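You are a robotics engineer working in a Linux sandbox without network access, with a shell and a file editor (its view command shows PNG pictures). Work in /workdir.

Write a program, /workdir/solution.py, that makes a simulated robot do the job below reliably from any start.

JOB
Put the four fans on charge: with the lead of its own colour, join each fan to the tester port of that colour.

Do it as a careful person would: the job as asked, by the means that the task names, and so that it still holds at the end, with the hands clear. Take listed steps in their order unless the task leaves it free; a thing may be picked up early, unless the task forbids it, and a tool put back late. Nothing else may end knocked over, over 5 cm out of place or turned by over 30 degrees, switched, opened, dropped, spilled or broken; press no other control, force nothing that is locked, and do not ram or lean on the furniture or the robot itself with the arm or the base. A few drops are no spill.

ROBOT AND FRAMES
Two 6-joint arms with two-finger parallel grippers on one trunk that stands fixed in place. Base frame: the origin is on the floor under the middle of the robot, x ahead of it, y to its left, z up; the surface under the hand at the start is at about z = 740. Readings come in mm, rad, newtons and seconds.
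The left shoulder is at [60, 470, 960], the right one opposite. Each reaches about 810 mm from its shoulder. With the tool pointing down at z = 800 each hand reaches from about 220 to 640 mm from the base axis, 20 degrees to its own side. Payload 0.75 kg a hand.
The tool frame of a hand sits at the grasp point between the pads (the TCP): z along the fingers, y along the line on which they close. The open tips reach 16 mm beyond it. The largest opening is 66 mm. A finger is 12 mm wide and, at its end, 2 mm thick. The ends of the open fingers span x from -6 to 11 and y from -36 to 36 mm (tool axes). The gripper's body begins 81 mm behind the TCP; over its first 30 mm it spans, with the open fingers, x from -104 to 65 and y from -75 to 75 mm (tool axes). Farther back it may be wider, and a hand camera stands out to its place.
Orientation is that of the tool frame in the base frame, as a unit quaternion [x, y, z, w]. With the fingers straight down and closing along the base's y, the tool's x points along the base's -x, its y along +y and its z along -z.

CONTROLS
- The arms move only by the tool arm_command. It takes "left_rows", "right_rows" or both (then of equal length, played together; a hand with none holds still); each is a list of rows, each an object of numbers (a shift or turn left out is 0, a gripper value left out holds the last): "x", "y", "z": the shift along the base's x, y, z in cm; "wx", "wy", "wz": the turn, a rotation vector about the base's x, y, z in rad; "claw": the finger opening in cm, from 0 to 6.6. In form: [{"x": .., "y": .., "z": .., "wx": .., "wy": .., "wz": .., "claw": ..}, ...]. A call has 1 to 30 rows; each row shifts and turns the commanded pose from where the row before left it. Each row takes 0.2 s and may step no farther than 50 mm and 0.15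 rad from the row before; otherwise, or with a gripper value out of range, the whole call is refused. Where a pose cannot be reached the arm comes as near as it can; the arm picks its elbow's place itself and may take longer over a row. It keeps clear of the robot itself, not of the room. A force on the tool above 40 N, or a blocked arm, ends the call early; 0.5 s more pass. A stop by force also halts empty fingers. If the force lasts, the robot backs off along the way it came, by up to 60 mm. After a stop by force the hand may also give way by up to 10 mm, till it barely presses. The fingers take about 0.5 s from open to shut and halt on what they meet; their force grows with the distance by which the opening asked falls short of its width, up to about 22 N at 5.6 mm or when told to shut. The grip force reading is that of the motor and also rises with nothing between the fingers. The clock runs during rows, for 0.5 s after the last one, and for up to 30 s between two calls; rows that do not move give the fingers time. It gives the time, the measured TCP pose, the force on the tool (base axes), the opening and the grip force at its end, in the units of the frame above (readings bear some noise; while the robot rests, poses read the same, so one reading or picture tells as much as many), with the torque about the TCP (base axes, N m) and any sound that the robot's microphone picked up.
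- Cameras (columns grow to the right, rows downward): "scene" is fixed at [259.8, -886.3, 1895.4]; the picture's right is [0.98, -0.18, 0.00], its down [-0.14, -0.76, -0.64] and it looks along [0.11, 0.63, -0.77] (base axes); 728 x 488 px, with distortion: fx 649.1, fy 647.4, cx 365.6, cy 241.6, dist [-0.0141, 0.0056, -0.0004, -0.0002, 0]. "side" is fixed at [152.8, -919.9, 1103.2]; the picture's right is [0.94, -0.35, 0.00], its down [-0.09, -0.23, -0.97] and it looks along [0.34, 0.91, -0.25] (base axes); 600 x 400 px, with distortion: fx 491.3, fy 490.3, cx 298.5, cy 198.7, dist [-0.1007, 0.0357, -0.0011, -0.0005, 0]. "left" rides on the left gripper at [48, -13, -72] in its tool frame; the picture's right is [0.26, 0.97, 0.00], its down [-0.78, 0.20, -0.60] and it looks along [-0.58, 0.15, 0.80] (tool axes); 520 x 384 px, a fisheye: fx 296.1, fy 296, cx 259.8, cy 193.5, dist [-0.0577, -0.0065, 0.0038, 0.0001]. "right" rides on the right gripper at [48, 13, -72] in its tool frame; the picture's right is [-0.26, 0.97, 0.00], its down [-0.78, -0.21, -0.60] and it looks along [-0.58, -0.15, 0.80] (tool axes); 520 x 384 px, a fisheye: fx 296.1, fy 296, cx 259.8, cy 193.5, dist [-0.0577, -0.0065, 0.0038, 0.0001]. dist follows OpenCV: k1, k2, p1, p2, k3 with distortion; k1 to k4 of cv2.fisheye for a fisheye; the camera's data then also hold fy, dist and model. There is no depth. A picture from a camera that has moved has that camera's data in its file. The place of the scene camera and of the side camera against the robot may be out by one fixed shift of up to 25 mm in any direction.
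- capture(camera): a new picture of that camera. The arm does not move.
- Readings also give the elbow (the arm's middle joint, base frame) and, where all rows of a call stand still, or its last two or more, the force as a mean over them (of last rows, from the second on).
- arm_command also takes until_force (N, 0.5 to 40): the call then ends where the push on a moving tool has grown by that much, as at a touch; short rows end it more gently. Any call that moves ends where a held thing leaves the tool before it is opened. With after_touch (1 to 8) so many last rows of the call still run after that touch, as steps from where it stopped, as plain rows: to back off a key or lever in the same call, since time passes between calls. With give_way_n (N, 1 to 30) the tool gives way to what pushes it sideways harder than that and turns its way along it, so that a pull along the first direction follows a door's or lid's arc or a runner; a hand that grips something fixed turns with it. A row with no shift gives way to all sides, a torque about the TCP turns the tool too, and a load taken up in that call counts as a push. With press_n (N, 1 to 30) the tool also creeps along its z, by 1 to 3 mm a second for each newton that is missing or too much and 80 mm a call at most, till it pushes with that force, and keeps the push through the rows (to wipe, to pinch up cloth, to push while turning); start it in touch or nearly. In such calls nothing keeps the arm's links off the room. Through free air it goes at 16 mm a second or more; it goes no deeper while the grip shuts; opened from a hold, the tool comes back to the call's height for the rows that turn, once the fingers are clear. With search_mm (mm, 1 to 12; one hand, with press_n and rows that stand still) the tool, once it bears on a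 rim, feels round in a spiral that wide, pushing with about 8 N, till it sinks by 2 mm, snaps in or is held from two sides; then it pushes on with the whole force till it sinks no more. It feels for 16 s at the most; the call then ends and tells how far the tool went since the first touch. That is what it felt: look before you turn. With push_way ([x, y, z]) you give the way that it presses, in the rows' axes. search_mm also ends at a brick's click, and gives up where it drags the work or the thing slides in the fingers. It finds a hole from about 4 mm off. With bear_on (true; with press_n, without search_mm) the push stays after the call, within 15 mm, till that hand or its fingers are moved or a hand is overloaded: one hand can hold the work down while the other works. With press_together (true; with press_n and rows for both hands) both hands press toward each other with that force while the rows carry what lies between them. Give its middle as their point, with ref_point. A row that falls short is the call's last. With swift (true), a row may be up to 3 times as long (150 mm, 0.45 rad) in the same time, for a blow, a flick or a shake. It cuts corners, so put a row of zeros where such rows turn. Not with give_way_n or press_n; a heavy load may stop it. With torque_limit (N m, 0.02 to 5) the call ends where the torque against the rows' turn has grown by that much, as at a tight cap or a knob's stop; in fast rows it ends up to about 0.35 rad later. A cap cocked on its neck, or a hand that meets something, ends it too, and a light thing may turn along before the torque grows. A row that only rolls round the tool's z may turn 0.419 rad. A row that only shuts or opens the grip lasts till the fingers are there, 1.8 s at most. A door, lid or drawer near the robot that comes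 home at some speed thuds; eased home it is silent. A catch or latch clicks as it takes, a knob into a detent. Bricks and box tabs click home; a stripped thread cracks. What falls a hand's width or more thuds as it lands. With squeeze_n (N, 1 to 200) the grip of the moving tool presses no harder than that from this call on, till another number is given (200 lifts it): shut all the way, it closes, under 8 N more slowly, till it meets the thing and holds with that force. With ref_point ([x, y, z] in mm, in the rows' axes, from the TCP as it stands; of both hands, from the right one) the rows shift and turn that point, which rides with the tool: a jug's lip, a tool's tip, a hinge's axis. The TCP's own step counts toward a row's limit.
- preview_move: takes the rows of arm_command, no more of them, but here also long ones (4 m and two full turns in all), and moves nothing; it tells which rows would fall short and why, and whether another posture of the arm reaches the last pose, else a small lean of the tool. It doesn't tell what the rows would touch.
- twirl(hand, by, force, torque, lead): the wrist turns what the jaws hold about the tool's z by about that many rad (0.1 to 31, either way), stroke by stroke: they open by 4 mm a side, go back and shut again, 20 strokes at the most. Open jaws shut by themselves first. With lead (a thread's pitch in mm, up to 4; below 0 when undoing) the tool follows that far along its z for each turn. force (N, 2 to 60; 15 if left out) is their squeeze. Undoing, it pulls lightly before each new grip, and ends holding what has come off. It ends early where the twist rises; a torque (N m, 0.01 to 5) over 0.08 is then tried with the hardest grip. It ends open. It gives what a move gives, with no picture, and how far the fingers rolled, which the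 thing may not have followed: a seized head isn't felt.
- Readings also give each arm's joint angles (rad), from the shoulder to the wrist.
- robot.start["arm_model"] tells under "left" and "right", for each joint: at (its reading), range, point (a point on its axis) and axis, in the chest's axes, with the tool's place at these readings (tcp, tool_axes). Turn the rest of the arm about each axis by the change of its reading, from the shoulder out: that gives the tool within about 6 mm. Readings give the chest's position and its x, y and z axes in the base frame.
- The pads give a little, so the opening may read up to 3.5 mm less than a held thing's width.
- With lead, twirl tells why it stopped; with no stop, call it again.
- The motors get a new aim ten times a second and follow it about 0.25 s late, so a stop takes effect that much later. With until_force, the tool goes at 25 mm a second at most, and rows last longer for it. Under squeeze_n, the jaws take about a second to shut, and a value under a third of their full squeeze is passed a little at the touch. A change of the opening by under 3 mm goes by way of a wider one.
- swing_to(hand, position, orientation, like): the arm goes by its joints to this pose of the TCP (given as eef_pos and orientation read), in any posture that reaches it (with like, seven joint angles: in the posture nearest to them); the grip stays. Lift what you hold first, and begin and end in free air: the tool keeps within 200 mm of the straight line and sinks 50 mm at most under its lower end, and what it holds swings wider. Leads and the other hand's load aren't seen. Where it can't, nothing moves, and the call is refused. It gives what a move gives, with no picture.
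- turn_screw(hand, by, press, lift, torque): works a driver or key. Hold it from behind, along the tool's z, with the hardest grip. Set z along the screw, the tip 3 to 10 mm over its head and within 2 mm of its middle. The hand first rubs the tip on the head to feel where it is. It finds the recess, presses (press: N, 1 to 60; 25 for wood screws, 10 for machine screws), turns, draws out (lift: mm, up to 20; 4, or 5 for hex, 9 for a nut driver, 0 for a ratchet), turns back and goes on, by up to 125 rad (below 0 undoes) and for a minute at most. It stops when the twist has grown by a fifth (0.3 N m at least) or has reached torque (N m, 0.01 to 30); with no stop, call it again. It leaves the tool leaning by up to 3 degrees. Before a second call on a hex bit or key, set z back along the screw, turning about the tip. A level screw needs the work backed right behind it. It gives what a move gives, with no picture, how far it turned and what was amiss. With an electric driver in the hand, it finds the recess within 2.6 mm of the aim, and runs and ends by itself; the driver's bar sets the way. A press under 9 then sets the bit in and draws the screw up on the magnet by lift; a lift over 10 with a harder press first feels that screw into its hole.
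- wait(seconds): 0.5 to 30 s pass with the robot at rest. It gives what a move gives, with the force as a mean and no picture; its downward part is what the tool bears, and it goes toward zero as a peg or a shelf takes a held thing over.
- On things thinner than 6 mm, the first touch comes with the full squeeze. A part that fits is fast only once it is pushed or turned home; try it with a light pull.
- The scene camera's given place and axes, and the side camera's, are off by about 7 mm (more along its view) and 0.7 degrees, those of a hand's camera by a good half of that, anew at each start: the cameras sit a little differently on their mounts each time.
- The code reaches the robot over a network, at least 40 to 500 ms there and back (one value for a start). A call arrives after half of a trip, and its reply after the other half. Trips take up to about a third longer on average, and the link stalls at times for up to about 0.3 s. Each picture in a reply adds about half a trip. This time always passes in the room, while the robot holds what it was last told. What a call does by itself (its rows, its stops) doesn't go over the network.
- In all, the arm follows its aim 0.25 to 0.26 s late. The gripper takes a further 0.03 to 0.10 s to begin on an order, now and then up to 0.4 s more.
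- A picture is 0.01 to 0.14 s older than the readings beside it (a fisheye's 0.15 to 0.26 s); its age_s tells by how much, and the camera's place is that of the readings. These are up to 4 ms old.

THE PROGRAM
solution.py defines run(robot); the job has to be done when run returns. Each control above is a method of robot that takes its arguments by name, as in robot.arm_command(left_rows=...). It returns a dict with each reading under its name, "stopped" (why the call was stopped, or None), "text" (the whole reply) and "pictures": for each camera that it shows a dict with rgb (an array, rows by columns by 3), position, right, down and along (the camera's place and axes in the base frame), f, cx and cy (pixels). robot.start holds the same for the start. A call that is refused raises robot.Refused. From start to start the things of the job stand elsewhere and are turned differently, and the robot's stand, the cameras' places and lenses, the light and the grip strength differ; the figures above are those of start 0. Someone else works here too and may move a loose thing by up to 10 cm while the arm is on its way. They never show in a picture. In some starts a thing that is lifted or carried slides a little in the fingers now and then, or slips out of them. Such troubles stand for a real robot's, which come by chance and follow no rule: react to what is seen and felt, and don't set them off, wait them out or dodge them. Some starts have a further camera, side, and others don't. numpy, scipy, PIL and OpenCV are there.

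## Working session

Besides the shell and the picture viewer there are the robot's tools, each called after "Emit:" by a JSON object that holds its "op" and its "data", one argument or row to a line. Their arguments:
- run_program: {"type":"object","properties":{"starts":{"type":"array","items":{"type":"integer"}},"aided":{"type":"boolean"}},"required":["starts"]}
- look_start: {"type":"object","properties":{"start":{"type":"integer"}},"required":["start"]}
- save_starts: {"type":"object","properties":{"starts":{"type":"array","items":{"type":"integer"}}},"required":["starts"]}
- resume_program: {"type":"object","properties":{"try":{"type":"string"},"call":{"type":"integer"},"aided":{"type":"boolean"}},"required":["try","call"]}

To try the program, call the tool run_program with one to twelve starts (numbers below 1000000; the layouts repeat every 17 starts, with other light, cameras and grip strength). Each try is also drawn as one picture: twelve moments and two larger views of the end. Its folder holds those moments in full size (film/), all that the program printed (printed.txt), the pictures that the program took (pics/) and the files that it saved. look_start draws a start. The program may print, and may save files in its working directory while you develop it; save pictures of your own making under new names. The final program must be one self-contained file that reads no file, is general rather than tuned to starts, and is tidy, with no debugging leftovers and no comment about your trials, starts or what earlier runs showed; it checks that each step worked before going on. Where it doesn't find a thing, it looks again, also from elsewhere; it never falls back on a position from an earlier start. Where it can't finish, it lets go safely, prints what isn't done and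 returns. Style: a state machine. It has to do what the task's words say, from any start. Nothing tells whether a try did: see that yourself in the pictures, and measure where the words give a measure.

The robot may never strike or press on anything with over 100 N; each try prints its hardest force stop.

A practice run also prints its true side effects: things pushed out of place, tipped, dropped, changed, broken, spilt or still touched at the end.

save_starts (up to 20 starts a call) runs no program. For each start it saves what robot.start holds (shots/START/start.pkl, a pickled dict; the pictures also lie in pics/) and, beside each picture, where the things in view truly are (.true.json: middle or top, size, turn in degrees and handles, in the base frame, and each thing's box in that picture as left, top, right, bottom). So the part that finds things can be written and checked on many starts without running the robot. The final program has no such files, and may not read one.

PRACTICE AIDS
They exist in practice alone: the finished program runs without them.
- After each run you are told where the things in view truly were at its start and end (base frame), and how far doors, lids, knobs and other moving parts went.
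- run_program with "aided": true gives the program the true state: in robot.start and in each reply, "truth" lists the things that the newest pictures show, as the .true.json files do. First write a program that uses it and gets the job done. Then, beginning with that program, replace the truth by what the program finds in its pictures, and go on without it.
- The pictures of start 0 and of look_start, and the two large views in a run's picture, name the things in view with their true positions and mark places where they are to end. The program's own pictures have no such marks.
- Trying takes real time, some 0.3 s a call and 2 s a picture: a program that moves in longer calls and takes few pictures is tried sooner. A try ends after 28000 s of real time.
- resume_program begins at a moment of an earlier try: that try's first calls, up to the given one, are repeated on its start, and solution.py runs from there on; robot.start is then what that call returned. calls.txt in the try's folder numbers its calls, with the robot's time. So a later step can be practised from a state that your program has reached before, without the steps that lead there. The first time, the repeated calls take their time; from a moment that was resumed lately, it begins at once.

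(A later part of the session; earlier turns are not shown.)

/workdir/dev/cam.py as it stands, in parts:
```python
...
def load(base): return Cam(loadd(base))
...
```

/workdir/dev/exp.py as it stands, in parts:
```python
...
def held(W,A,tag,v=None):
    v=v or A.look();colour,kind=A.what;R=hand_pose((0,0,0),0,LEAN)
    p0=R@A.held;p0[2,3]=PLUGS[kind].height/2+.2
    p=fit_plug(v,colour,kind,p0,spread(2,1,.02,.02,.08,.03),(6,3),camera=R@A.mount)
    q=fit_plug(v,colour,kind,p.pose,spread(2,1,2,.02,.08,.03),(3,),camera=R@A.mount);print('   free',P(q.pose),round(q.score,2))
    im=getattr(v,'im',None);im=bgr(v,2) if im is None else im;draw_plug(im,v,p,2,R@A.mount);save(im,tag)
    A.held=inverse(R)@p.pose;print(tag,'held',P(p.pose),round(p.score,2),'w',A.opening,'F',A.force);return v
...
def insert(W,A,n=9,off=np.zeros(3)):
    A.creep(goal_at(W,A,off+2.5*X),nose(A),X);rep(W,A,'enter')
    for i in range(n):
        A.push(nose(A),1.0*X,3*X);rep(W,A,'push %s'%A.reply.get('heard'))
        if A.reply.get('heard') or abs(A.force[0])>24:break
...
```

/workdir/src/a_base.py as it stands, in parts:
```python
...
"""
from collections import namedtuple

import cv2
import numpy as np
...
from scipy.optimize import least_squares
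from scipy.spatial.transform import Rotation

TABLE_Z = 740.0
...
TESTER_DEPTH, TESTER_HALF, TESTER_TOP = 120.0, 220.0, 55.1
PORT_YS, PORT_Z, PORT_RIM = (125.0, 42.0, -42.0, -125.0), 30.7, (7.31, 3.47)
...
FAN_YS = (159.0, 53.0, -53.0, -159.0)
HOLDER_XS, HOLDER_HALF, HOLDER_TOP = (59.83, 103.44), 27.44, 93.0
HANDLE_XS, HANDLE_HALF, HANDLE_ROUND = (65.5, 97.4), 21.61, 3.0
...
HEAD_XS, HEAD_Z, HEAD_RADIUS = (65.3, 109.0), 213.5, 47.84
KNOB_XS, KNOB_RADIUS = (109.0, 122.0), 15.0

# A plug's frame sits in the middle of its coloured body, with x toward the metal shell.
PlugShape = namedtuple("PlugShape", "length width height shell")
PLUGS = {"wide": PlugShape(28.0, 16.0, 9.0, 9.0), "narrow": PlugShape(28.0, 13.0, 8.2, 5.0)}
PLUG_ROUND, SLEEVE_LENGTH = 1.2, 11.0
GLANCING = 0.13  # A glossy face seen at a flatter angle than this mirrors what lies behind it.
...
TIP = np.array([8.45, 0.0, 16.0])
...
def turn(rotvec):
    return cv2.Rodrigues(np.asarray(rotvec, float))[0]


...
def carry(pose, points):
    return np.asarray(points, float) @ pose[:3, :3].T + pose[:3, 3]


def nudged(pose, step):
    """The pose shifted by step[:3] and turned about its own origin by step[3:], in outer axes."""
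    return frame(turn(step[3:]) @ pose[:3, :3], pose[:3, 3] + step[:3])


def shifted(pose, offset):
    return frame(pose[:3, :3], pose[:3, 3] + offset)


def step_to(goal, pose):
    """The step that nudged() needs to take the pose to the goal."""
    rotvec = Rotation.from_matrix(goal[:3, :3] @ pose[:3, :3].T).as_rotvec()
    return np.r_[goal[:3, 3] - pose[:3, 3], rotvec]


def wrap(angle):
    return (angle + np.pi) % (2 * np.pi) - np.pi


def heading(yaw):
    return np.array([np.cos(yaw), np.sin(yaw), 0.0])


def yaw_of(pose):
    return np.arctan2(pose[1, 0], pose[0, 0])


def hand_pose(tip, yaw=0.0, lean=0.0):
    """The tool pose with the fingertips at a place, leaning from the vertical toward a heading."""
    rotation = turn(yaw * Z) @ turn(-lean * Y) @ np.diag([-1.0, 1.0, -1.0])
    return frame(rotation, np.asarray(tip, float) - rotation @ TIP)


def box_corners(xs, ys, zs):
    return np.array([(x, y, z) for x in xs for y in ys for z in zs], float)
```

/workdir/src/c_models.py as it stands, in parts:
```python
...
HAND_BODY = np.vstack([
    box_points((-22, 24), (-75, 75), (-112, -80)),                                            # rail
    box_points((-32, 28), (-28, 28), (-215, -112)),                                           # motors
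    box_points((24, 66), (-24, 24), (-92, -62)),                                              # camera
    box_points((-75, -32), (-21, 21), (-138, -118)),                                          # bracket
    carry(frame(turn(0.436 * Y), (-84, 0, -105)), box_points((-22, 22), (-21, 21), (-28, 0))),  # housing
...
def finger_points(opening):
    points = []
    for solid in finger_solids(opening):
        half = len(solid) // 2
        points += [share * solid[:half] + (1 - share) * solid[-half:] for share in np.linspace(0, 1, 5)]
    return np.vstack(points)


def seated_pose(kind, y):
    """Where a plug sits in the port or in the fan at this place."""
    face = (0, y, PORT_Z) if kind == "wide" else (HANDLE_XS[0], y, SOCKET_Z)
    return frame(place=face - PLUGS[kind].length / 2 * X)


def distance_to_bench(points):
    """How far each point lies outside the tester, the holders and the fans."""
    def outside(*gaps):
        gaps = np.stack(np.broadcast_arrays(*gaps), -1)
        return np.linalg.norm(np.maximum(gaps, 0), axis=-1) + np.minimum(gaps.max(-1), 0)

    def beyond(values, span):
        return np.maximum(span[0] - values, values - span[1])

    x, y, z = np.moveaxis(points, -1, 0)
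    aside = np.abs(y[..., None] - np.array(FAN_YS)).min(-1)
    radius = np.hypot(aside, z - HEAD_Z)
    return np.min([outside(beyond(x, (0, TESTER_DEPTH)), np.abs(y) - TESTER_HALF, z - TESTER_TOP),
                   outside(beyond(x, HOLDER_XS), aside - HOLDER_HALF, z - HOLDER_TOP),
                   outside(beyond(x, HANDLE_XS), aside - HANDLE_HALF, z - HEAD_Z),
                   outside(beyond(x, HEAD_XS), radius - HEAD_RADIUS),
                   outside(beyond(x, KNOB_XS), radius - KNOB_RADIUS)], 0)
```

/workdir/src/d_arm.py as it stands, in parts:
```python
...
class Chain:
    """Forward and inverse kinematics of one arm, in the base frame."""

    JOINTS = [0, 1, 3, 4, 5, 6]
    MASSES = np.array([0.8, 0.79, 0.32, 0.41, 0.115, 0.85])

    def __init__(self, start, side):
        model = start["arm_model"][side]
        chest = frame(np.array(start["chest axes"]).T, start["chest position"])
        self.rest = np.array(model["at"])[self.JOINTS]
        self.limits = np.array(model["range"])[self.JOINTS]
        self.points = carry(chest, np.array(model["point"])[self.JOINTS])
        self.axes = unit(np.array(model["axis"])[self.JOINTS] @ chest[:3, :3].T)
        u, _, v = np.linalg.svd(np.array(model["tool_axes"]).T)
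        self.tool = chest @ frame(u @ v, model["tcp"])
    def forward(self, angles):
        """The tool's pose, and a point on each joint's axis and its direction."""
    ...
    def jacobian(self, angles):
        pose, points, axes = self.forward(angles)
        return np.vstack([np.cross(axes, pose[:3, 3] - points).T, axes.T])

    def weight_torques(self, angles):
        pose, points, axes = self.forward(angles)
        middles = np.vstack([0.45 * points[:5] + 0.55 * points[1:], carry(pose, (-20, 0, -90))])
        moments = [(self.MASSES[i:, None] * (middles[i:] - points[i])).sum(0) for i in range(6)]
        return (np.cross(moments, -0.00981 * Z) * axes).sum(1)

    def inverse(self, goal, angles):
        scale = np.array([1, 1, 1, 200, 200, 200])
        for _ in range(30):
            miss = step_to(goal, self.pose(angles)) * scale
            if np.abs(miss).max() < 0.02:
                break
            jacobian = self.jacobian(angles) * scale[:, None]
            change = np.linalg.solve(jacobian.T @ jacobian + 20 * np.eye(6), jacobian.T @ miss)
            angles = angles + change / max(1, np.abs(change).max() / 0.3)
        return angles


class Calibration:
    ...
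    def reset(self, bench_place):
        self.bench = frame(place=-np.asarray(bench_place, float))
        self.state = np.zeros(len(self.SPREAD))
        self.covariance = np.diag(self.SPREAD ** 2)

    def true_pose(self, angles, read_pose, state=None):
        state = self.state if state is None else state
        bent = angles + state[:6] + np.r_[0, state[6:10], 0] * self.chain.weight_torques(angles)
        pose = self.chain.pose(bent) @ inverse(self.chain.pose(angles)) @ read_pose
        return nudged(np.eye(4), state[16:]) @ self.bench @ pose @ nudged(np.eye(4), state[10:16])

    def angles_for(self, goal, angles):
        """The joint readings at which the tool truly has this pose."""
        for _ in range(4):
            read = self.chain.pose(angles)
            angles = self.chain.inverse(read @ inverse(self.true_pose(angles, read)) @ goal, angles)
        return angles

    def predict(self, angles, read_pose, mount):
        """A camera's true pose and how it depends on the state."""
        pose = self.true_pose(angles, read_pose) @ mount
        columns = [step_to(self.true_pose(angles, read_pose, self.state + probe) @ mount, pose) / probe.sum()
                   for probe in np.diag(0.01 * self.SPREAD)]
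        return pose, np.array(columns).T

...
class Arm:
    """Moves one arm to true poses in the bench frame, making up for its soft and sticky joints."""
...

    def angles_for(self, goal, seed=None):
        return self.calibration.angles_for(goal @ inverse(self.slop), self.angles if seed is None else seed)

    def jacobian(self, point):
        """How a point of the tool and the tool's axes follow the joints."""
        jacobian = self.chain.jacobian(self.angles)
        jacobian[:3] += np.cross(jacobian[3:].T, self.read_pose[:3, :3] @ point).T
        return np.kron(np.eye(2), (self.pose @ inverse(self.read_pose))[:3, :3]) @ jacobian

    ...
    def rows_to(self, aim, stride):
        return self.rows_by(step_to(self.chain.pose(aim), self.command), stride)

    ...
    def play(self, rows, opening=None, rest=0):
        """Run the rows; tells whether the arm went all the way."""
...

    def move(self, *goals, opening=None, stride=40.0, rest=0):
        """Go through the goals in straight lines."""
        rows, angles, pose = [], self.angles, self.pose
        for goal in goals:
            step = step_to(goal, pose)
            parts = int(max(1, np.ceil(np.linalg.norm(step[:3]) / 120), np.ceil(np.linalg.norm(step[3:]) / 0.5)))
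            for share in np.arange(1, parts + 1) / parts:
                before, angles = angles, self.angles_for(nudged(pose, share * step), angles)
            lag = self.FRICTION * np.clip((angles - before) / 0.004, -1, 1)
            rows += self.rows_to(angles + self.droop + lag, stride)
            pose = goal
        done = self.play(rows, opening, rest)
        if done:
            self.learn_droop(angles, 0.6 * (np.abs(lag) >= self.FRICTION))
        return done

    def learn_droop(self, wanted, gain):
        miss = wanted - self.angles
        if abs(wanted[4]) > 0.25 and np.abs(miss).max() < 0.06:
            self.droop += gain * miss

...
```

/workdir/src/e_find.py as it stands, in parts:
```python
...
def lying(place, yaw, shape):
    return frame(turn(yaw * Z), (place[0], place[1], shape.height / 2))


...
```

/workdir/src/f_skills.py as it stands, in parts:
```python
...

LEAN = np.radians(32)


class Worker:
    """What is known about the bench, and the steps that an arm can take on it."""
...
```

View /workdir/v/m.png

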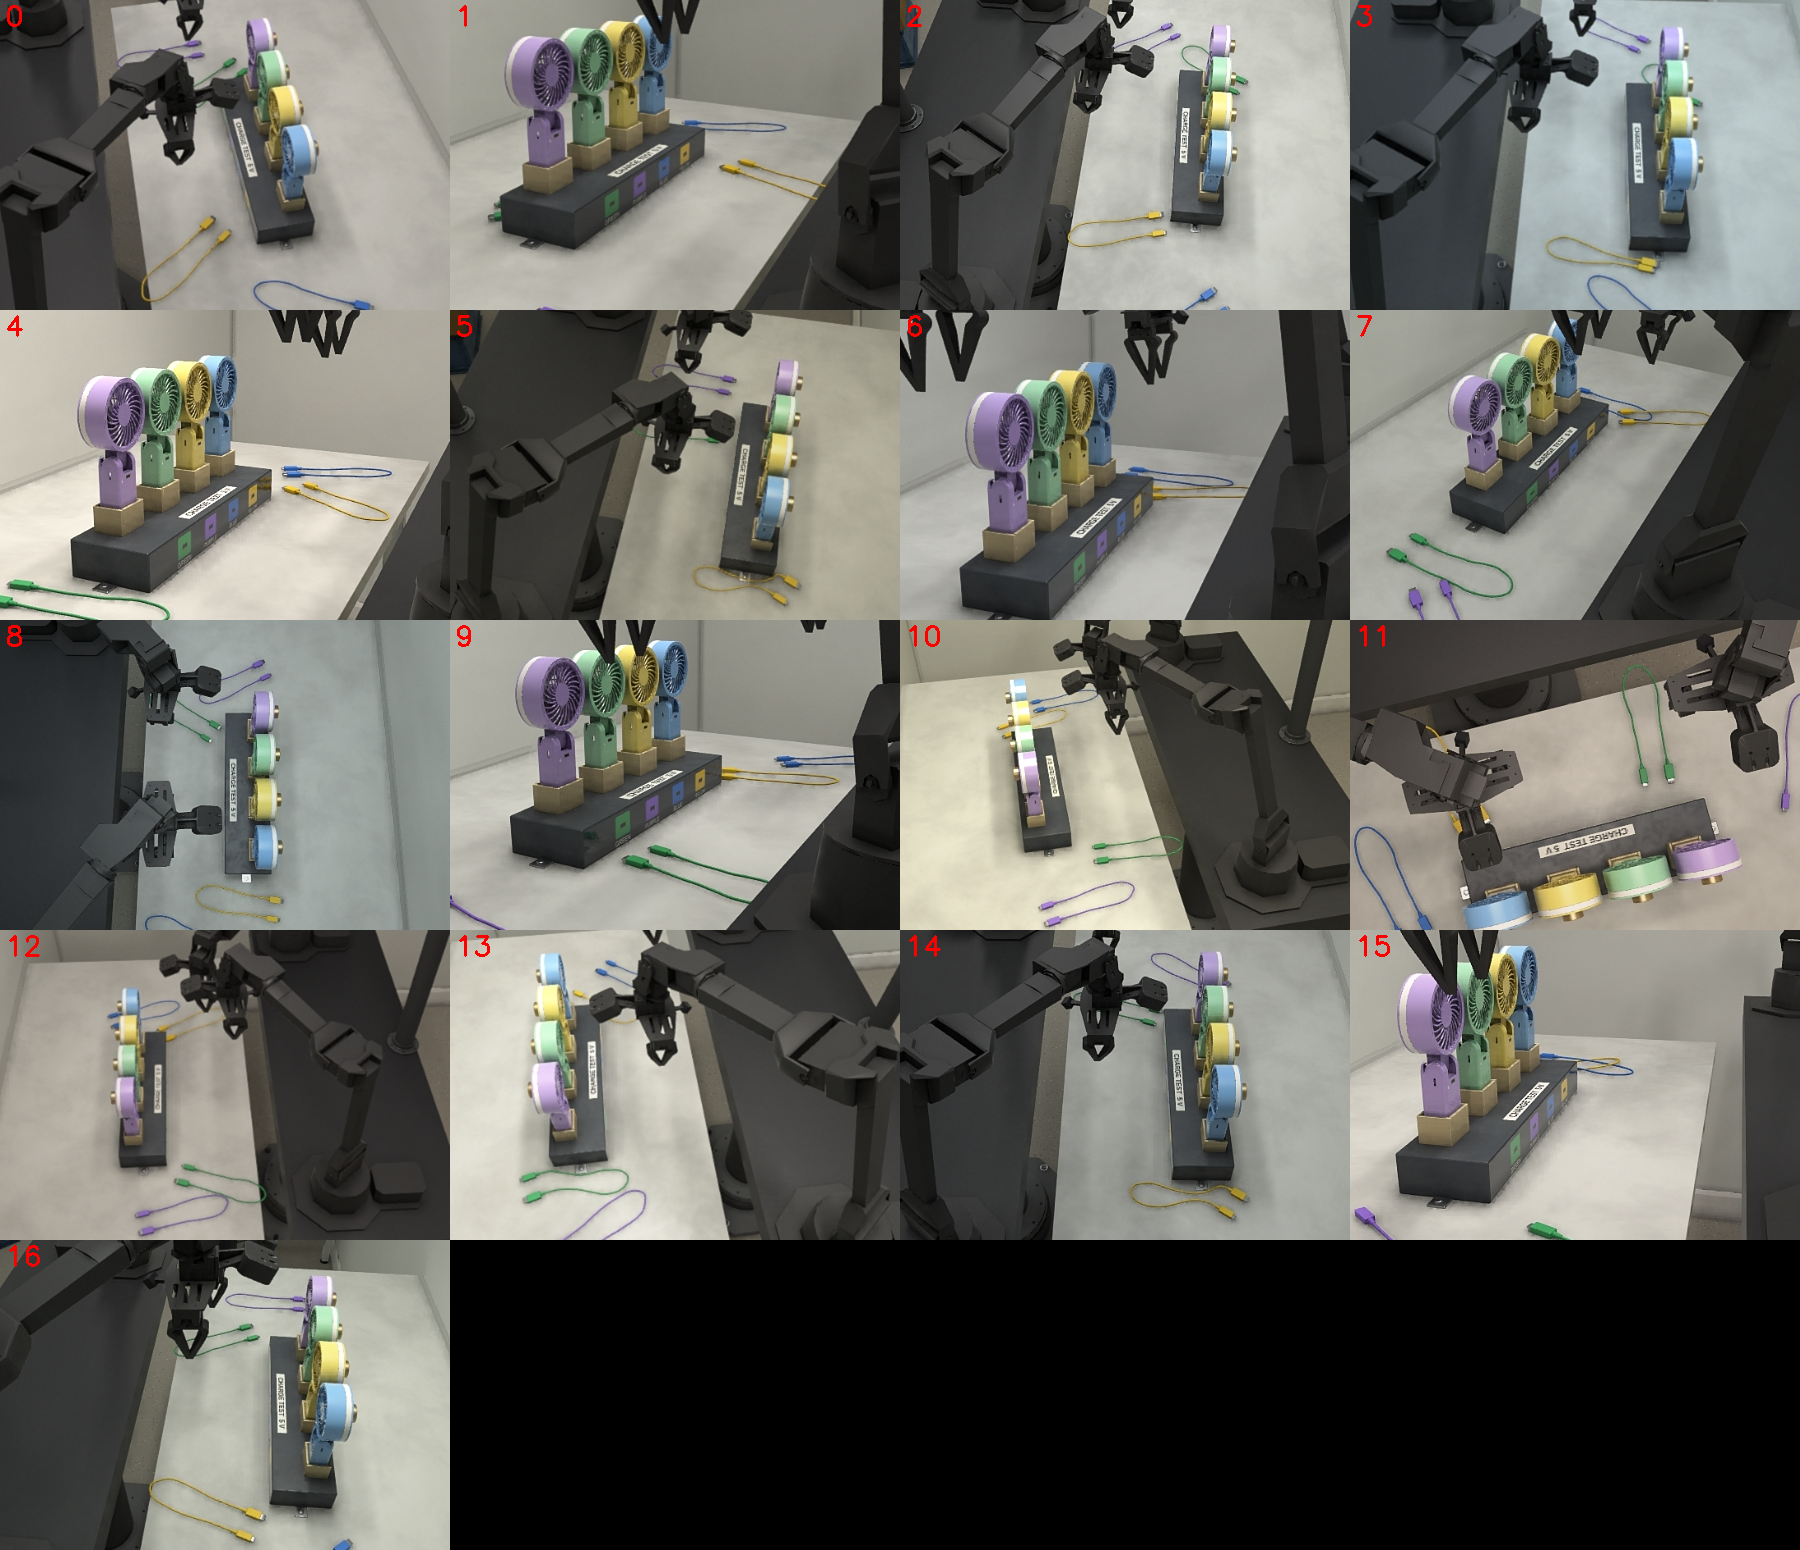

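```bash
cd /workdir; cat > dev/t12.py <<'E'
from exp import *
st=pickle.load(open('shots/0/start.pkl','rb'))
c=Chain(st,'left');print(c.limits.T);print(c.points);print(c.axes);print(c.rest);print(c.tool)
print(np.linalg.norm(np.diff(c.points,axis=0),axis=1))
import glob
for d in sorted(glob.glob('runs/0*')):
    try: L=pickle.load(open(d+'/log.pkl','rb'))
    except Exception as e: continue
    if d[5:8] not in('007','008','014','015'):continue
    print(d,len(L))
    for n,k,r in L:
        if n=='arm_command' and len(k.get('right_rows',[]))>4: print('  ',len(k['right_rows']),np.array(r['right_joint angles'])[Chain.JOINTS],r['right_eef_pos'],round(r['clock'],1))
E
python dev/t12.py | head -70; ls runs; cat runs/013_start0/printed.txt | head -30
```

```text
[[-3.05 -1.82  0.03 -3.05 -1.83 -3.05]
 [ 3.05  1.22  3.11  3.05  2.2   3.05]]
[[  59.81  470.12  911.9 ]
 [  59.81  470.12  959.9 ]
 [ 167.15  383.07 1232.7 ]
 [ 321.    258.33 1204.7 ]
 [ 397.92  195.96 1190.7 ]
 [ 396.92  196.66 1085.9 ]]
[[ 0.    0.   -1.  ]
 [ 0.63  0.78  0.  ]
 [ 0.63  0.78  0.  ]
 [-0.77  0.62  0.14]
 [ 0.63  0.78 -0.  ]
 [ 0.01 -0.01  1.  ]]
[0.68 0.27 1.44 0.   1.44 0.68]
[[ -1.     0.    -0.01 396.12]
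 [  0.     1.     0.01 197.36]
 [  0.01   0.01  -1.   990.9 ]
 [  0.     0.     0.     1.  ]]
[ 48.   305.81 200.03 100.02 104.81]
runs/007_start0 27
   12 [ 0.26  0.77  1.45 -0.62  0.63  1.16] [620.4, -393.6, 778.4] 51.1
   6 [ 0.45  0.3   2.23 -1.19  0.27  1.57] [453.2, -335.7, 814.8] 58.3
   9 [ 1.02  0.74  1.48 -0.68  0.74  1.45] [413.5, -56.4, 784.7] 61.0
runs/008_start0 6
   10 [ 0.95  0.82  1.29 -0.53  0.8   1.22] [450.6, -47.2, 787.7] 88.8
runs/014_start0 90
   12 [ 0.74 -0.02  2.41 -1.1   1.07  2.24] [361.1, -405.2, 917.4] 21.5
   7 [ 0.85 -0.72  2.65 -1.25  1.49  1.98] [282.5, -503.6, 1054.5] 27.3
   18 [ 1.41 -1.14  2.48 -1.56  2.12  1.48] [219.5, -551.8, 1183.0] 29.1
   12 [ 0.53 -0.99  2.44 -1.39  1.31  1.51] [272.6, -565.6, 1181.5] 32.3
   30 [ 0.64 -1.    2.49 -1.32  1.46  1.53] [258.7, -562.5, 1151.2] 39.0
   30 [ 0.75 -1.02  2.53 -1.24  1.61  1.58] [241.6, -558.7, 1121.3] 45.5
   30 [ 0.86 -1.03  2.57 -1.14  1.74  1.65] [223.1, -555.0, 1091.5] 52.1
   30 [ 0.94 -1.04  2.62 -1.03  1.83  1.74] [204.5, -552.0, 1060.8] 59.0
   30 [ 0.98 -1.05  2.67 -0.91  1.87  1.82] [187.1, -550.8, 1032.0] 65.5
   30 [ 1.03 -1.06  2.72 -0.78  1.89  1.91] [168.6, -546.7, 1002.0] 72.1
   30 [ 1.02 -1.07  2.75 -0.72  1.89  1.92] [160.7, -547.0, 989.2] 78.7
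   30 [ 1.01 -1.07  2.75 -0.72  1.88  1.91] [160.6, -547.5, 987.9] 85.3
   30 [ 1.   -1.07  2.76 -0.72  1.86  1.92] [160.5, -546.8, 984.9] 91.9
   30 [ 0.96 -1.07  2.77 -0.71  1.83  1.9 ] [159.8, -547.1, 981.1] 98.5
   23 [ 0.96 -1.07  2.77 -0.71  1.83  1.9 ] [159.8, -547.3, 980.6] 103.7
   30 [ 0.95 -1.07  2.77 -0.71  1.83  1.88] [159.5, -547.9, 979.8] 110.5
   30 [ 0.95 -1.07  2.77 -0.71  1.83  1.88] [159.4, -548.1, 980.1] 117.1
   30 [ 0.95 -1.07  2.77 -0.71  1.83  1.88] [159.3, -548.1, 980.6] 123.7
   30 [ 0.96 -1.07  2.77 -0.71  1.83  1.88] [159.3, -548.1, 980.8] 130.3
   30 [ 0.95 -1.08  2.77 -0.72  1.84  1.85] [158.9, -549.5, 981.5] 136.9
   30 [ 0.94 -1.1   2.76 -0.72  1.85  1.8 ] [157.2, -552.4, 983.6] 143.5
   30 [ 0.96 -1.11  2.76 -0.73  1.87  1.78] [156.4, -553.4, 986.0] 150.1
   30 [ 0.98 -1.13  2.75 -0.72  1.92  1.73] [151.9, -556.3, 990.6] 156.7
   30 [ 1.21 -1.21  2.73 -0.65  2.15  1.74] [133.4, -562.7, 998.8] 163.3
   30 [ 1.26 -1.22  2.72 -0.63  2.17  1.76] [132.4, -561.9, 999.0] 165.1
   30 [ 1.24 -1.22  2.72 -0.63  2.17  1.7 ] [131.3, -562.7, 999.7] 166.4
   30 [ 1.22 -1.24  2.71 -0.64  2.16  1.64] [131.0, -564.3, 1000.0] 168.6
   30 [ 1.2  -1.24  2.71 -0.65  2.16  1.59] [130.6, -564.7, 1001.7] 170.1
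   30 [ 1.17 -1.25  2.7  -0.66  2.16  1.54] [129.7, -566.5, 1002.6] 171.4
   30 [ 1.14 -1.25  2.7  -0.67  2.15  1.5 ] [128.6, -568.5, 1004.9] 172.6
   7 [ 1.15 -1.26  2.69 -0.67  2.15  1.45] [130.7, -567.4, 1005.9] 174.7
   30 [ 1.01 -1.15  2.55 -0.65  2.18  1.46] [120.1, -560.6, 1040.7] 181.3
   30 [ 1.01 -1.15  2.54 -0.65  2.19  1.47] [120.1, -559.4, 1042.3] 182.5
   30 [ 0.93 -1.07  2.45 -0.63  2.19  1.47] [118.6, -551.6, 1062.8] 186.9
   30 [ 0.86 -1.02  2.38 -0.62  2.19  1.46] [120.4, -545.8, 1076.5] 190.3
   30 [ 0.82 -1.    2.35 -0.62  2.19  1.46] [121.1, -543.5, 1083.9] 192.5
   30 [ 0.78 -0.98  2.32 -0.62  2.19  1.44] [121.4, -542.0, 1090.0] 194.5
   30 [ 0.74 -0.96  2.29 -0.62  2.2   1.44] [122.7, -540.1, 1096.6] 196.7
   30 [ 0.71 -0.94  2.26 -0.62  2.2   1.43] [124.0, -538.6, 1101.8] 198.6
   30 [ 0.66 -0.9   2.21 -0.61  2.2   1.42] [127.2, -535.0, 1112.0] 201.6
   30 [ 0.63 -0.88  2.19 -0.61  2.2   1.41] [129.0, -534.0, 1116.8] 203.4
   30 [ 0.61 -0.87  2.17 -0.61  2.2   1.41] [130.2, -533.3, 1120.7] 205.0
   30 [ 0.56 -0.84  2.13 -0.6   2.2   1.4 ] [133.2, -531.5, 1127.2] 207.4
002_start0
003_start4
004_start0
005_start0
006_start0
007_start0
008_start0
009_start0
010_start0
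011_start0
012_start0
013_start0
014_start0
015_start0
016_start0
017_start0
018_start0
019_start0
020_start1
020_start3
021_start0
runup nose [-26.21   0.98   1.4 ] [ 0.4 -0.3 -0.2] F [-3.9 -5.   1.6] w 15.1 None
c13 nose [-12.54   0.17   0.19] [0.2 0.1 0. ] F [-3.8 -6.   1.8] w 15.1 None
trk track True 86 93 [0.06 0.06 0.52] [ 0.02 -0.05  0.15]
   free [-4.3  0.1  4.3] ypr[-1.3  0.1 -0.7] 0.65
near held [-4.9  0.3  4.7] ypr[-1.2  0.5 -0.6] 0.64 w 15.1 F [-3.8 -6.   1.8]
seen nose [-13.96   0.96   1.2 ] [0.3 1.8 0.1] F [-3.8 -6.   1.8] w 15.1 None
c6 nose [-6.96 -0.82 -0.48] [0.  1.9 0. ] F [-3.4 -4.3  0.9] w 15.0 None
c2 nose [-1.18  0.08 -0.37] [-0.5  1.5 -0.3] F [-3.1 -4.9  2.1] w 15.0 None
enter nose [-0.37 -0.37 -1.16] [-0.2  1.5 -0.5] F [-5.1 -4.3  2. ] w 15.0 None
push None nose [ 1.83 -0.07 -1.02] [ 0.   1.5 -0.4] F [-7.6 -3.7  2.1] w 15.0 None
push None nose [ 2.75 -0.18 -1.09] [-0.2  1.7 -0.3] F [-9.3 -1.  -0.1] w 15.0 None
push None nose [ 4.1  -0.04 -1.09] [-0.1  1.7 -0.6] F [-16.4  -8.    2.9] w 15.0 None
push snap nose [ 7.75 -0.43 -1.02] [-0.4  1.6 -0.4] F [-15.   -3.    0.4] w 15.0 None
relax nose [ 7.85 -0.66 -0.79] [-0.5  1.8 -0.4] F [-2.6 -3.6 -3.8] w 15.0 None
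open nose [ 7.34 -0.63 -1.23] [-0.8  1.9 -0.2] F [-0.3  0.3  1.1] w 28.1 None
trk track True 179 197 [ 1.1   0.94 -0.12] [ 0.16 -0.11 -0.03]
[([447.0, -42.0, 770.0], -89.0, 94)]
trk track False 21 23 [0. 0. 0.] [-0.  0. -0.]
   blue narrow [  -7.8 -308.5    3.2] ypr[-43.1   0.2  -0.4] 0.84
   yellow narrow [ -91.2 -150.1    4.8] ypr[37.5  0.1 -0.1] 0.82
   yellow narrow [ -61.8 -187.4    2.7] ypr[40.4  0.2  0.9] 0.71
CHECKPOINT d calls 17 clock None
```

```bash
cd /workdir; mkdir -p old; cp -r src old/src_v1; python - <<'E'
import re
p='src/d_arm.py';s=open(p).read()
s=s.replace('''    MASSES = np.array([0.8, 0.79, 0.32, 0.41, 0.115, 0.85])
''','''    MASSES = np.array([0.8, 0.79, 0.32, 0.41, 0.115, 0.85])
    MARGINS = np.array([0.3, 0.02, 0.45, 0.4, 0.1, 0.12])
''')
s=s.replace('''    def inverse(self, goal, angles):
        scale''','''    def _fold(self, wrist):
        """The arm's heading, the upper arm's lean and the elbow's bend that put the wrist at a place."""
        upper, fore = np.linalg.norm(self.points[[2, 4]] - self.points[[1, 2]], axis=1)
        x, y, z = wrist - self.points[1]
        bend = np.arccos(np.clip((x * x + y * y + z * z - upper ** 2 - fore ** 2) / (2 * upper * fore), -1, 1))
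        lean = np.arctan2(np.hypot(x, y), z) - np.arctan2(fore * np.sin(bend), upper + fore * np.cos(bend))
        return np.array([np.arctan2(y, x) * self.axes[0, 2], lean, bend])

    def solutions(self, goal):
        """The joint angles for a pose, with the wrist bent one way and the other."""
        wrist = carry(goal @ inverse(self.tool), self.points[4])
        arm = self.rest[:3] + self._fold(wrist) - self._fold(self.points[4])
        pose, _, axes = self.forward(np.r_[arm, 0, 0, 0])
        basis = np.array([axes[3], axes[4], np.cross(axes[3], axes[4])])
        m = basis @ goal[:3, :3] @ pose[:3, :3].T @ basis.T
        twist, bend = np.arctan2(m[1, 0], -m[2, 0]), np.arccos(np.clip(m[0, 0], -1, 1))
        roll = np.arctan2(m[0, 1], m[0, 2]) * np.sign(axes[3] @ axes[5])
        return [np.r_[arm, twist, bend, roll], np.r_[arm, wrap(twist + np.pi), -bend, wrap(roll + np.pi)]]

    def allows(self, angles):
        return bool(np.all((angles > self.limits[:, 0] + self.MARGINS) & (angles < self.limits[:, 1] - self.MARGINS)))

    def inverse(self, goal, angles):
        scale''')
a=s.index('    def true_pose(');b=s.index('    def predict(')
s=s[:a]+'''    def _bending(self, angles, state):
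        return state[:6] + np.r_[0, state[6:10], 0] * self.chain.weight_torques(angles)

    def _ends(self, state):
        """The base's true pose in the bench frame, and the tool's on the wrist."""
        return nudged(np.eye(4), state[16:]) @ self.bench, nudged(np.eye(4), state[10:16])

    def true_pose(self, angles, read_pose=None, state=None):
        state = self.state if state is None else state
        base, tool = self._ends(state)
        pose = self.chain.pose(angles + self._bending(angles, state))
        if read_pose is not None:
            pose = pose @ inverse(self.chain.pose(angles)) @ read_pose
        return base @ pose @ tool

    def solutions(self, goal, exact=True):
        """The joint readings at which the tool truly has this pose."""
        base, tool = self._ends(self.state)
        goal = inverse(base) @ goal @ inverse(tool)
        bent = [self.chain.inverse(goal, angles) if exact else angles for angles in self.chain.solutions(goal)]
        return [angles - self._bending(angles - self.state[:6], self.state) for angles in bent]

'''+s[b:]
a=s.index('    def angles_for(self, goal, seed=None)');b=s.index('    def jacobian(self, point)')
s=s[:a]+'''    def angles_for(self, goal, near=None):
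        near = self.angles if near is None else near
        return min(self.calibration.solutions(goal @ inverse(self.slop)), key=lambda angles: np.abs(angles - near).sum())

    def posture_for(self, goal):
        """The joint angles for a pose with the forearm twisted least, or None if it is out of reach."""
        allowed = filter(self.chain.allows, self.calibration.solutions(goal, exact=False))
        return min(allowed, key=lambda angles: abs(angles[3]), default=None)

'''+s[b:]
a=s.index('    def move(');b=s.index('    def learn_droop(')
s=s[:a]+'''    def follow(self, path, opening=None, stride=40.0, rest=0):
        """Go through sets of joint angles, all joints moving evenly, so that the wrist bends as planned."""
        rows, aim, angles = [], self.aim, self.angles
        for target in path:
            lag = self.FRICTION * np.clip((target - angles) / 0.004, -1, 1)
            end = target + self.droop + lag
            step = step_to(self.chain.pose(end), self.chain.pose(aim))
            count = int(max(1.1 * np.linalg.norm(step[:3]) / stride, np.linalg.norm(step[3:]) / 0.115,
                            np.abs(end - aim).max() / 0.13)) + 1
            rows += [{"x": 0.0}] if rows else []
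            for between in np.linspace(aim, end, count + 1)[1:]:
                rows += self.rows_to(between, 48)
            aim, angles = end, target
        done = self.play(rows, opening, rest)
        if done:
            self.learn_droop(angles, 0.6 * (np.abs(lag) >= self.FRICTION))
        return done

    def move(self, *goals, **options):
        path = [self.angles]
        for goal in goals:
            path.append(self.angles_for(goal, path[-1]))
        return self.follow(path[1:], **options)

'''+s[b:]
open(p,'w').write(s)

p='src/a_base.py';s=open(p).read()
s=s.replace('''def hand_pose(tip, yaw=0.0, lean=0.0):
    """The tool pose with the fingertips at a place, leaning from the vertical toward a heading."""
    rotation = turn(yaw * Z) @ turn(-lean * Y) @ np.diag([-1.0, 1.0, -1.0])''','''def hand_pose(tip, yaw=0.0, lean=0.0, roll=0.0):
    """The tool pose with the fingertips at a place, leaning from the vertical toward a heading and to its left."""
    rotation = turn(yaw * Z) @ turn(roll * X) @ turn(-lean * Y) @ np.diag([-1.0, 1.0, -1.0])''')
s=s.replace('''KNOB_XS, KNOB_RADIUS = (109.0, 122.0), 15.0
''','''KNOB_XS, KNOB_RADIUS = (109.0, 122.0), 15.0
TAB_XS, TAB_END, TAB_TOP = (49.0, 71.0), 241.0, 6.0

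# The plate that the arms stand on (base frame).
STAND_EDGE, STAND_TOP = 195.0, 835.0
''')
open(p,'w').write(s)

p='src/c_models.py';s=open(p).read()
a=s.index('def distance_to_bench');
s=s[:a]+'''def beyond(values, span):
    return np.maximum(span[0] - values, values - span[1])


def outside(*gaps):
    """The distance from a solid, given the gaps to it in directions at right angles; below 0 inside."""
    gaps = np.array(gaps)
    return np.sqrt(np.square(np.maximum(gaps, 0)).sum(0)) + np.minimum(gaps.max(0), 0)


def distance_to_bench(points):
    """How far each point lies outside the tester, the holders and the fans."""
    x, y, z = points.T
    aside = np.abs(y - np.array(FAN_YS)[:, None]).min(0)
    radius = np.hypot(aside, z - HEAD_Z)
    return np.min([outside(beyond(x, (0, TESTER_DEPTH)), np.abs(y) - TESTER_HALF, z - TESTER_TOP),
                   outside(beyond(x, TAB_XS), np.abs(y) - TAB_END, z - TAB_TOP),
                   outside(beyond(x, HOLDER_XS), aside - HOLDER_HALF, z - HOLDER_TOP),
                   outside(beyond(x, HANDLE_XS), aside - HANDLE_HALF, z - HEAD_Z),
                   outside(beyond(x, HEAD_XS), radius - HEAD_RADIUS),
                   outside(beyond(x, KNOB_XS), radius - KNOB_RADIUS)], 0)


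'''
open(p,'w').write(s)
E
cat > src/e_plan.py <<'E'
# ---------------------------------------------------------------- planning

LEAN = np.radians(32)
FOREARM_RADIUS = 36.0

Grip = namedtuple("Grip", "pose hover opening cost")


class Room:
    """What an arm has to keep clear of, and ways round it."""

    def __init__(self, stand_edge):
        self.stand_edge = stand_edge
        self.seated = {}

    def distance(self, points):
        x, y, z = points.T
        gaps = [distance_to_bench(points), outside(x - self.stand_edge, z - STAND_TOP + TABLE_Z)]
        for pose in self.seated.values():
            px, py, pz = pose[:3, 3]
            gaps.append(outside(beyond(x - px, (-40, 14)), np.abs(y - py) - 8, np.abs(z - pz) - 5))
        return np.min(gaps, 0)

    def clearance(self, arm, angles, opening, load=None):
        """The gap between the room and the hand, the forearm and what is held. The fingers may touch the table."""
        pose = arm.calibration.true_pose(angles)
        body = carry(pose, HAND_BODY)
        elbow, wrist = carry(arm.calibration.bench, arm.chain.forward(angles)[1][[2, 4]])
        points = [body, carry(pose, finger_points(opening))]
        if load is not None:
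            points.append(carry(pose, load))
        return min(self.distance(np.vstack(points)).min(), body[:, 2].min(),
                   self.distance(np.linspace(elbow, wrist, 15)).min() - FOREARM_RADIUS)

    def leg_cost(self, arm, ends, opening, load, height, least):
        """The length of a move by the joints, with more for going low or close by things; infinite if blocked."""
        first, last = (arm.calibration.true_pose(angles) for angles in ends)
        length = np.linalg.norm(step_to(last, first) * (1, 1, 1, 90, 90, 90)) + 30 * abs(ends[1][3] - ends[0][3])
        count = int(length / 18) + 1
        cost = 30.0
        for angles in np.linspace(*ends, 2 * count + 1)[1::2]:
            gap = self.clearance(arm, angles, opening, load)
            tip = carry(arm.calibration.true_pose(angles), TIP)
            if gap < least or tip[2] < min(25, carry(first, TIP)[2] - 2):
                return np.inf
            trails_over_bench = load is not None and self.distance(tip[None] * (1, 1, 0) + 20 * Z)[0] < 25
            cost += length / count * (1 + max(0, 35 - gap) / 8 + 2 * (tip[2] < height - 20) + 6 * trails_over_bench)
        return cost

    def route(self, arm, goal, opening, height, load=None):
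        """Sets of joint angles that take the arm to a pose with its fingertips at about this height, or None."""
        end = arm.posture_for(goal)
        if end is None:
            return None
        nodes = [arm.angles, end]
        for pose in (arm.pose, goal):
            tip = carry(pose, TIP)
            raised = shifted(pose, max(0, height - tip[2]) * Z)
            outward = np.sign(tip[1]) * Y
            stops = [raised, shifted(raised, 130 * outward), shifted(pose, 130 * outward + 30 * Z),
                     shifted(raised, -70 * X), shifted(pose, -70 * X), shifted(pose, -70 * pose[:3, 2]),
                     shifted(pose, (-80, 0, height) + 290 * outward - tip)]
            stops += [hand_pose((x, 0, z) + 340 * outward, 0, 0.3) for x in (-70, 90) for z in (height, 280)]
            nodes += [angles for angles in map(arm.posture_for, stops) if angles is not None]
        gaps = [self.clearance(arm, angles, opening, load) for angles in nodes]
        least = min(12, gaps[0] - 2, gaps[1] - 2)
        nodes = [angles for angles, gap in zip(nodes, gaps) if gap >= least]
        poses = [arm.calibration.true_pose(angles) for angles in nodes]
        costs = np.array([[30 + np.linalg.norm(step_to(a, b) * (1, 1, 1, 90, 90, 90)) for a in poses] for b in poses])
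        checked = set()
        while True:
            total, before = dijkstra(costs, indices=0, return_predecessors=True)
            if np.isinf(total[1]):
                return None
            order = [1]
            while order[0] != 0:
                order.insert(0, before[order[0]])
            legs = [leg for leg in zip(order, order[1:]) if leg not in checked]
            if not legs:
                return [nodes[i] for i in order[1:]]
            for a, b in legs:
                costs[a, b] = self.leg_cost(arm, (nodes[a], nodes[b]), opening, load, height, least)
                checked.add((a, b))

    def check_grip(self, arm, pose, opening, cost):
        """A grip with the fingers at this pose, if the arm has room for it and for coming down to it."""
        hover = shifted(pose, 30 * Z - 8 * pose[:3, 2])
        postures = [arm.posture_for(pose), arm.posture_for(hover)]
        if postures[0] is None or postures[1] is None:
            return None
        gap = min(self.clearance(arm, angles, opening) for angles in postures)
        return Grip(pose, hover, opening, cost + max(0, 16 - gap) / 8) if gap > 4 else None

    def plugging_grip(self, arm, plug_pose, opening):
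        """A grip from behind, leaning so far that the hand clears the fans' heads when it plugs in."""
        grips = [self.check_grip(arm, hand_pose(plug_pose[:3, 3] * (1, 1, 0), yaw_of(plug_pose), LEAN + more),
                                 opening, 5 * abs(more)) for more in (0, 0.08, -0.04)]
        return min(filter(None, grips), key=lambda grip: grip.cost, default=None)

    def any_grip(self, arm, plug_pose, opening):
        """The most upright grip across a plug or a cable that the arm has room for."""
        choices = product((0, np.pi), (0, 0.25, -0.25), (0.2, 0.55, -0.2, -0.5), (0, 0.2, -0.2, 0.38, -0.38))
        costs = {(flip, skew, lean, roll): 0.15 * flip + 2 * abs(skew) + 0.5 * abs(lean - 0.3) + 3 * abs(roll)
                 for flip, skew, lean, roll in choices}
        best = None
        for flip, skew, lean, roll in sorted(costs, key=costs.get):
            cost = costs[flip, skew, lean, roll]
            if best and cost >= best.cost:
                break
            pose = hand_pose((0, 0, 0), yaw_of(plug_pose) + flip + skew, lean, roll)
            tips = carry(pose, box_corners((-1.25, TIP[0]), (-opening / 2, opening / 2), TIP[2:]))
            middle = tips.mean(0) if lean < 0.3 else np.zeros(3)
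            pose = shifted(pose, np.r_[plug_pose[:2, 3] - middle[:2], -tips[:, 2].min()])
            grip = self.check_grip(arm, pose, opening, cost)
            if grip and (best is None or grip.cost < best.cost):
                best = grip
        return best


E
git mv 2>/dev/null; mv src/e_find.py src/f_find.py; mv src/f_skills.py src/g_skills.py
python - <<'E'
p='/workdir/src/a_base.py';s=open(p).read()
s=s.replace('from collections import namedtuple\n','from collections import namedtuple\nfrom itertools import product\n').replace('from scipy.spatial.transform','from scipy.sparse.csgraph import dijkstra\nfrom scipy.spatial.transform')
open(p,'w').write(s)
p='/workdir/src/g_skills.py';s=open(p).read()
s=s.replace('LEAN = np.radians(32)\n\n\n','');open(p,'w').write(s)
E
cat > dev/off.py <<'E'
from exp import *
import json
class Fake:
    def __init__(s,n): s.start=pickle.load(open('/workdir/shots/%d/start.pkl'%n,'rb'))
def truth_of(things):
    fans=[t['centre'] for t in things if t['name']=='hand fan']
    return fans
def layout(n):
    T={}
    for f in glob.glob('/workdir/shots/%d/pics/*.true.json'%n):
        for t in json.load(open(f))['things']:
            T[t['name']+(str(t['centre'][1]) if t['name']=='hand fan' else '')]=t
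    fans=[t['centre'] for k,t in T.items() if k.startswith('hand fan')]
    b=np.array([round(np.mean(fans,0)[0])-93.3,round(np.mean(fans,0)[1]/50)*50,740])
    plugs={}
    for k,t in T.items():
        if k.endswith('plug'):
            c,kind=k.split()[:2];yaw=np.radians(t['yaw']+90)
            plugs[c,kind]=lying(np.array(t['centre'])-b+1.5*heading(yaw),yaw,PLUGS[kind])
    return b,plugs
PORTS=['green','purple','blue','yellow'];FANS=['purple','green','yellow','blue']
def sock(c,k): return seated_pose(k,PORT_YS[PORTS.index(c)] if k=='wide' else FAN_YS[FANS.index(c)])
def put(a,pose):
    a.angles=a.posture_for(pose);a.read_pose=a.chain.pose(a.angles);a.command=a.read_pose
E
cat > dev/t13.py <<'E'
from off import *
for n in range(17):
    rb=Fake(n);b,plugs=layout(n);arms={s:Arm(rb,s) for s in('left','right')}
    for a in arms.values():a.calibration.reset(b)
    room=Room(STAND_EDGE-b[0]);out=[];t0=time.time()
    if n==0:
        for a in arms.values():
            g=hand_pose((-50,a.sign*200,30),.4,.5,.1)
            for q in a.chain.solutions(inverse(a.calibration.bench)@g):print(q,step_to(a.calibration.true_pose(q),g))
    for (c,k),p in sorted(plugs.items()):
        s=''
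        for side,a in arms.items():
            ins=hand_pose(sock(c,k)[:3,3]+(3,0,-4.5),0,LEAN);q=a.posture_for(ins)
            g=room.plugging_grip(a,p,32)
            f=None if g else room.any_grip(a,p,28)
            s+=side[0].upper()+('I' if q is not None else '-')+('G%.1f'%g.cost if g else 'f%.1f'%f.cost if f else '-')+' '
        out.append('%s%s %s'%(c[0],k[0],s))
    print(n,b[:2],'|'.join(out),round(time.time()-t0,1))
E
python dev/t13.py
```

```text
[ 0.88  0.58  1.79 -0.7   0.84  1.75] [-0.04  0.06  0.01  0.    0.   -0.  ]
[ 0.88  0.58  1.79  2.44 -0.84 -1.39] [ 0.09  0.06  0.03  0.   -0.    0.  ]
[ 0.67  0.42  2.12 -0.44  0.1   0.72] [ 0.02 -0.01  0.    0.    0.   -0.  ]
[ 0.67  0.42  2.12  2.71 -0.1  -2.42] [ 0.12 -0.1   0.04  0.    0.   -0.  ]
0 [461.7   0. ] bn L-- RIG0.0 |bw LI- RIG0.0 |gn LIf0.2 R-- |gw LIG0.0 R-- |pn LIG0.0 R-- |pw LIG0.0 RI- |yn L-- RIG0.0 |yw L-- RIG0.0  1.0
1 [461.7  50. ] bn L-- RIG0.0 |bw LI- RIG0.0 |gn LI- R-- |gw LI- R-- |pn LIG0.0 R-- |pw LIG0.0 R-- |yn LIf1.2 RIG0.0 |yw L-G0.0 RIG0.0  1.2
2 [461.7  50. ] bn L-- RIG0.0 |bw LI- RIG0.0 |gn LI- R-- |gw LIf0.8 R-- |pn LIG0.0 R-- |pw LIG0.0 R-- |yn LI- RIG0.0 |yw L-- RIG0.0  1.2
3 [461.7  50. ] bn L-- RIG0.0 |bw LI- RIG0.0 |gn LI- R-- |gw LIf1.4 R-- |pn LIG0.0 R-- |pw LIG0.0 R-- |yn LI- RIf1.4 |yw L-- RIf2.7  1.7
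4 [461.7  50. ] bn L-- RIG0.0 |bw LI- RIG0.0 |gn LIf0.0 R-- |gw LIG0.0 R-- |pn LIG0.0 R-- |pw LIG0.0 R-- |yn LI- RIG0.0 |yw L-- RIG1.0  1.1
5 [461.7   0. ] bn L-- RIG0.0 |bw LI- RIG0.0 |gn LIG0.0 R-f1.2 |gw LIG0.0 R-- |pn LIG0.0 R-- |pw LIG0.0 RI- |yn L-- RIf0.9 |yw L-- RIf1.4  1.1
6 [361.7  50. ] bn L-- RIG0.0 |bw LI- RIG0.0 |gn LIf0.9 R-- |gw LIG0.0 R-- |pn LIG0.0 R-- |pw LIG0.0 RI- |yn LI- RIG0.0 |yw LI- RIG1.2  1.1
7 [411.7 150. ] bn LI- RIG0.0 |bw LI- R-G1.3 |gn LIG0.0 R-- |gw LIG0.0 R-- |pn LIG0.0 R-- |pw LIG0.0 R-- |yn LI- R-G0.0 |yw LIf1.2 RIG0.0  1.0
8 [461.7   0. ] bn L-- RIG0.0 |bw LI- RIG0.0 |gn LIG0.0 R-- |gw LIG0.4 R-- |pn LIG0.0 R-- |pw LIG0.0 RI- |yn L-- RIG0.0 |yw L-- RIf0.7  1.0
9 [461.7 100. ] bn L-- RIG0.0 |bw LI- R-G0.0 |gn LIG0.0 R-- |gw LIG0.0 R-- |pn LIG0.0 R-- |pw LIG0.0 R-- |yn LI- R-G0.0 |yw LI- RIf1.3  1.2
10 [461.7   0. ] bn L-- RIG0.0 |bw LI- RIG0.0 |gn LIG0.0 R-- |gw LIG0.0 R-- |pn LIG0.0 R-- |pw LIG0.0 RI- |yn L-- RIG0.0 |yw L-- RIG1.1  1.3
11 [461.7 100. ] bn L-- RIG0.0 |bw LI- R-G0.0 |gn LIG0.0 R-- |gw LIG0.0 R-- |pn LIG0.0 R-- |pw LIG0.0 R-- |yn LIf1.7 R-G0.0 |yw LIf0.7 RIG0.0  1.1
12 [461.7 100. ] bn L-- RIG0.0 |bw LI- R-G0.0 |gn LIG0.0 R-- |gw LIG0.0 R-- |pn LIG0.0 R-- |pw LIG0.0 R-- |yn LI- R-G0.0 |yw LI- RIG0.9  1.3
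13 [461.7   0. ] bn L-- RIG0.0 |bw LI- RIG0.0 |gn LIf1.0 R-- |gw LIG0.9 R-- |pn LIG0.0 R-- |pw LIG0.0 RI- |yn L-- RIG0.1 |yw L-- RIf0.3  1.3
14 [461.7 -50. ] bn L-- RIG0.0 |bw L-- RIG0.0 |gn LIG0.0 RI- |gw LIG0.0 R-- |pn LIG0.0 R-- |pw LIG0.0 RI- |yn L-- RIf0.2 |yw L-- RIf0.2  1.3
15 [461.7 100. ] bn L-- RIG0.0 |bw LI- R-G0.0 |gn LIG0.0 R-- |gw LIG0.0 R-- |pn LIG0.0 R-- |pw LIG0.0 R-- |yn LI- R-G0.0 |yw LI- RIG0.0  1.3
16 [461.7   0. ] bn L-- RIG0.0 |bw LI- RIG0.0 |gn LIG0.0 R-- |gw LIG0.0 R-- |pn LIG0.0 R-- |pw LIG0.0 RI- |yn L-- RIG0.0 |yw L-- RIG0.0  1.3
```

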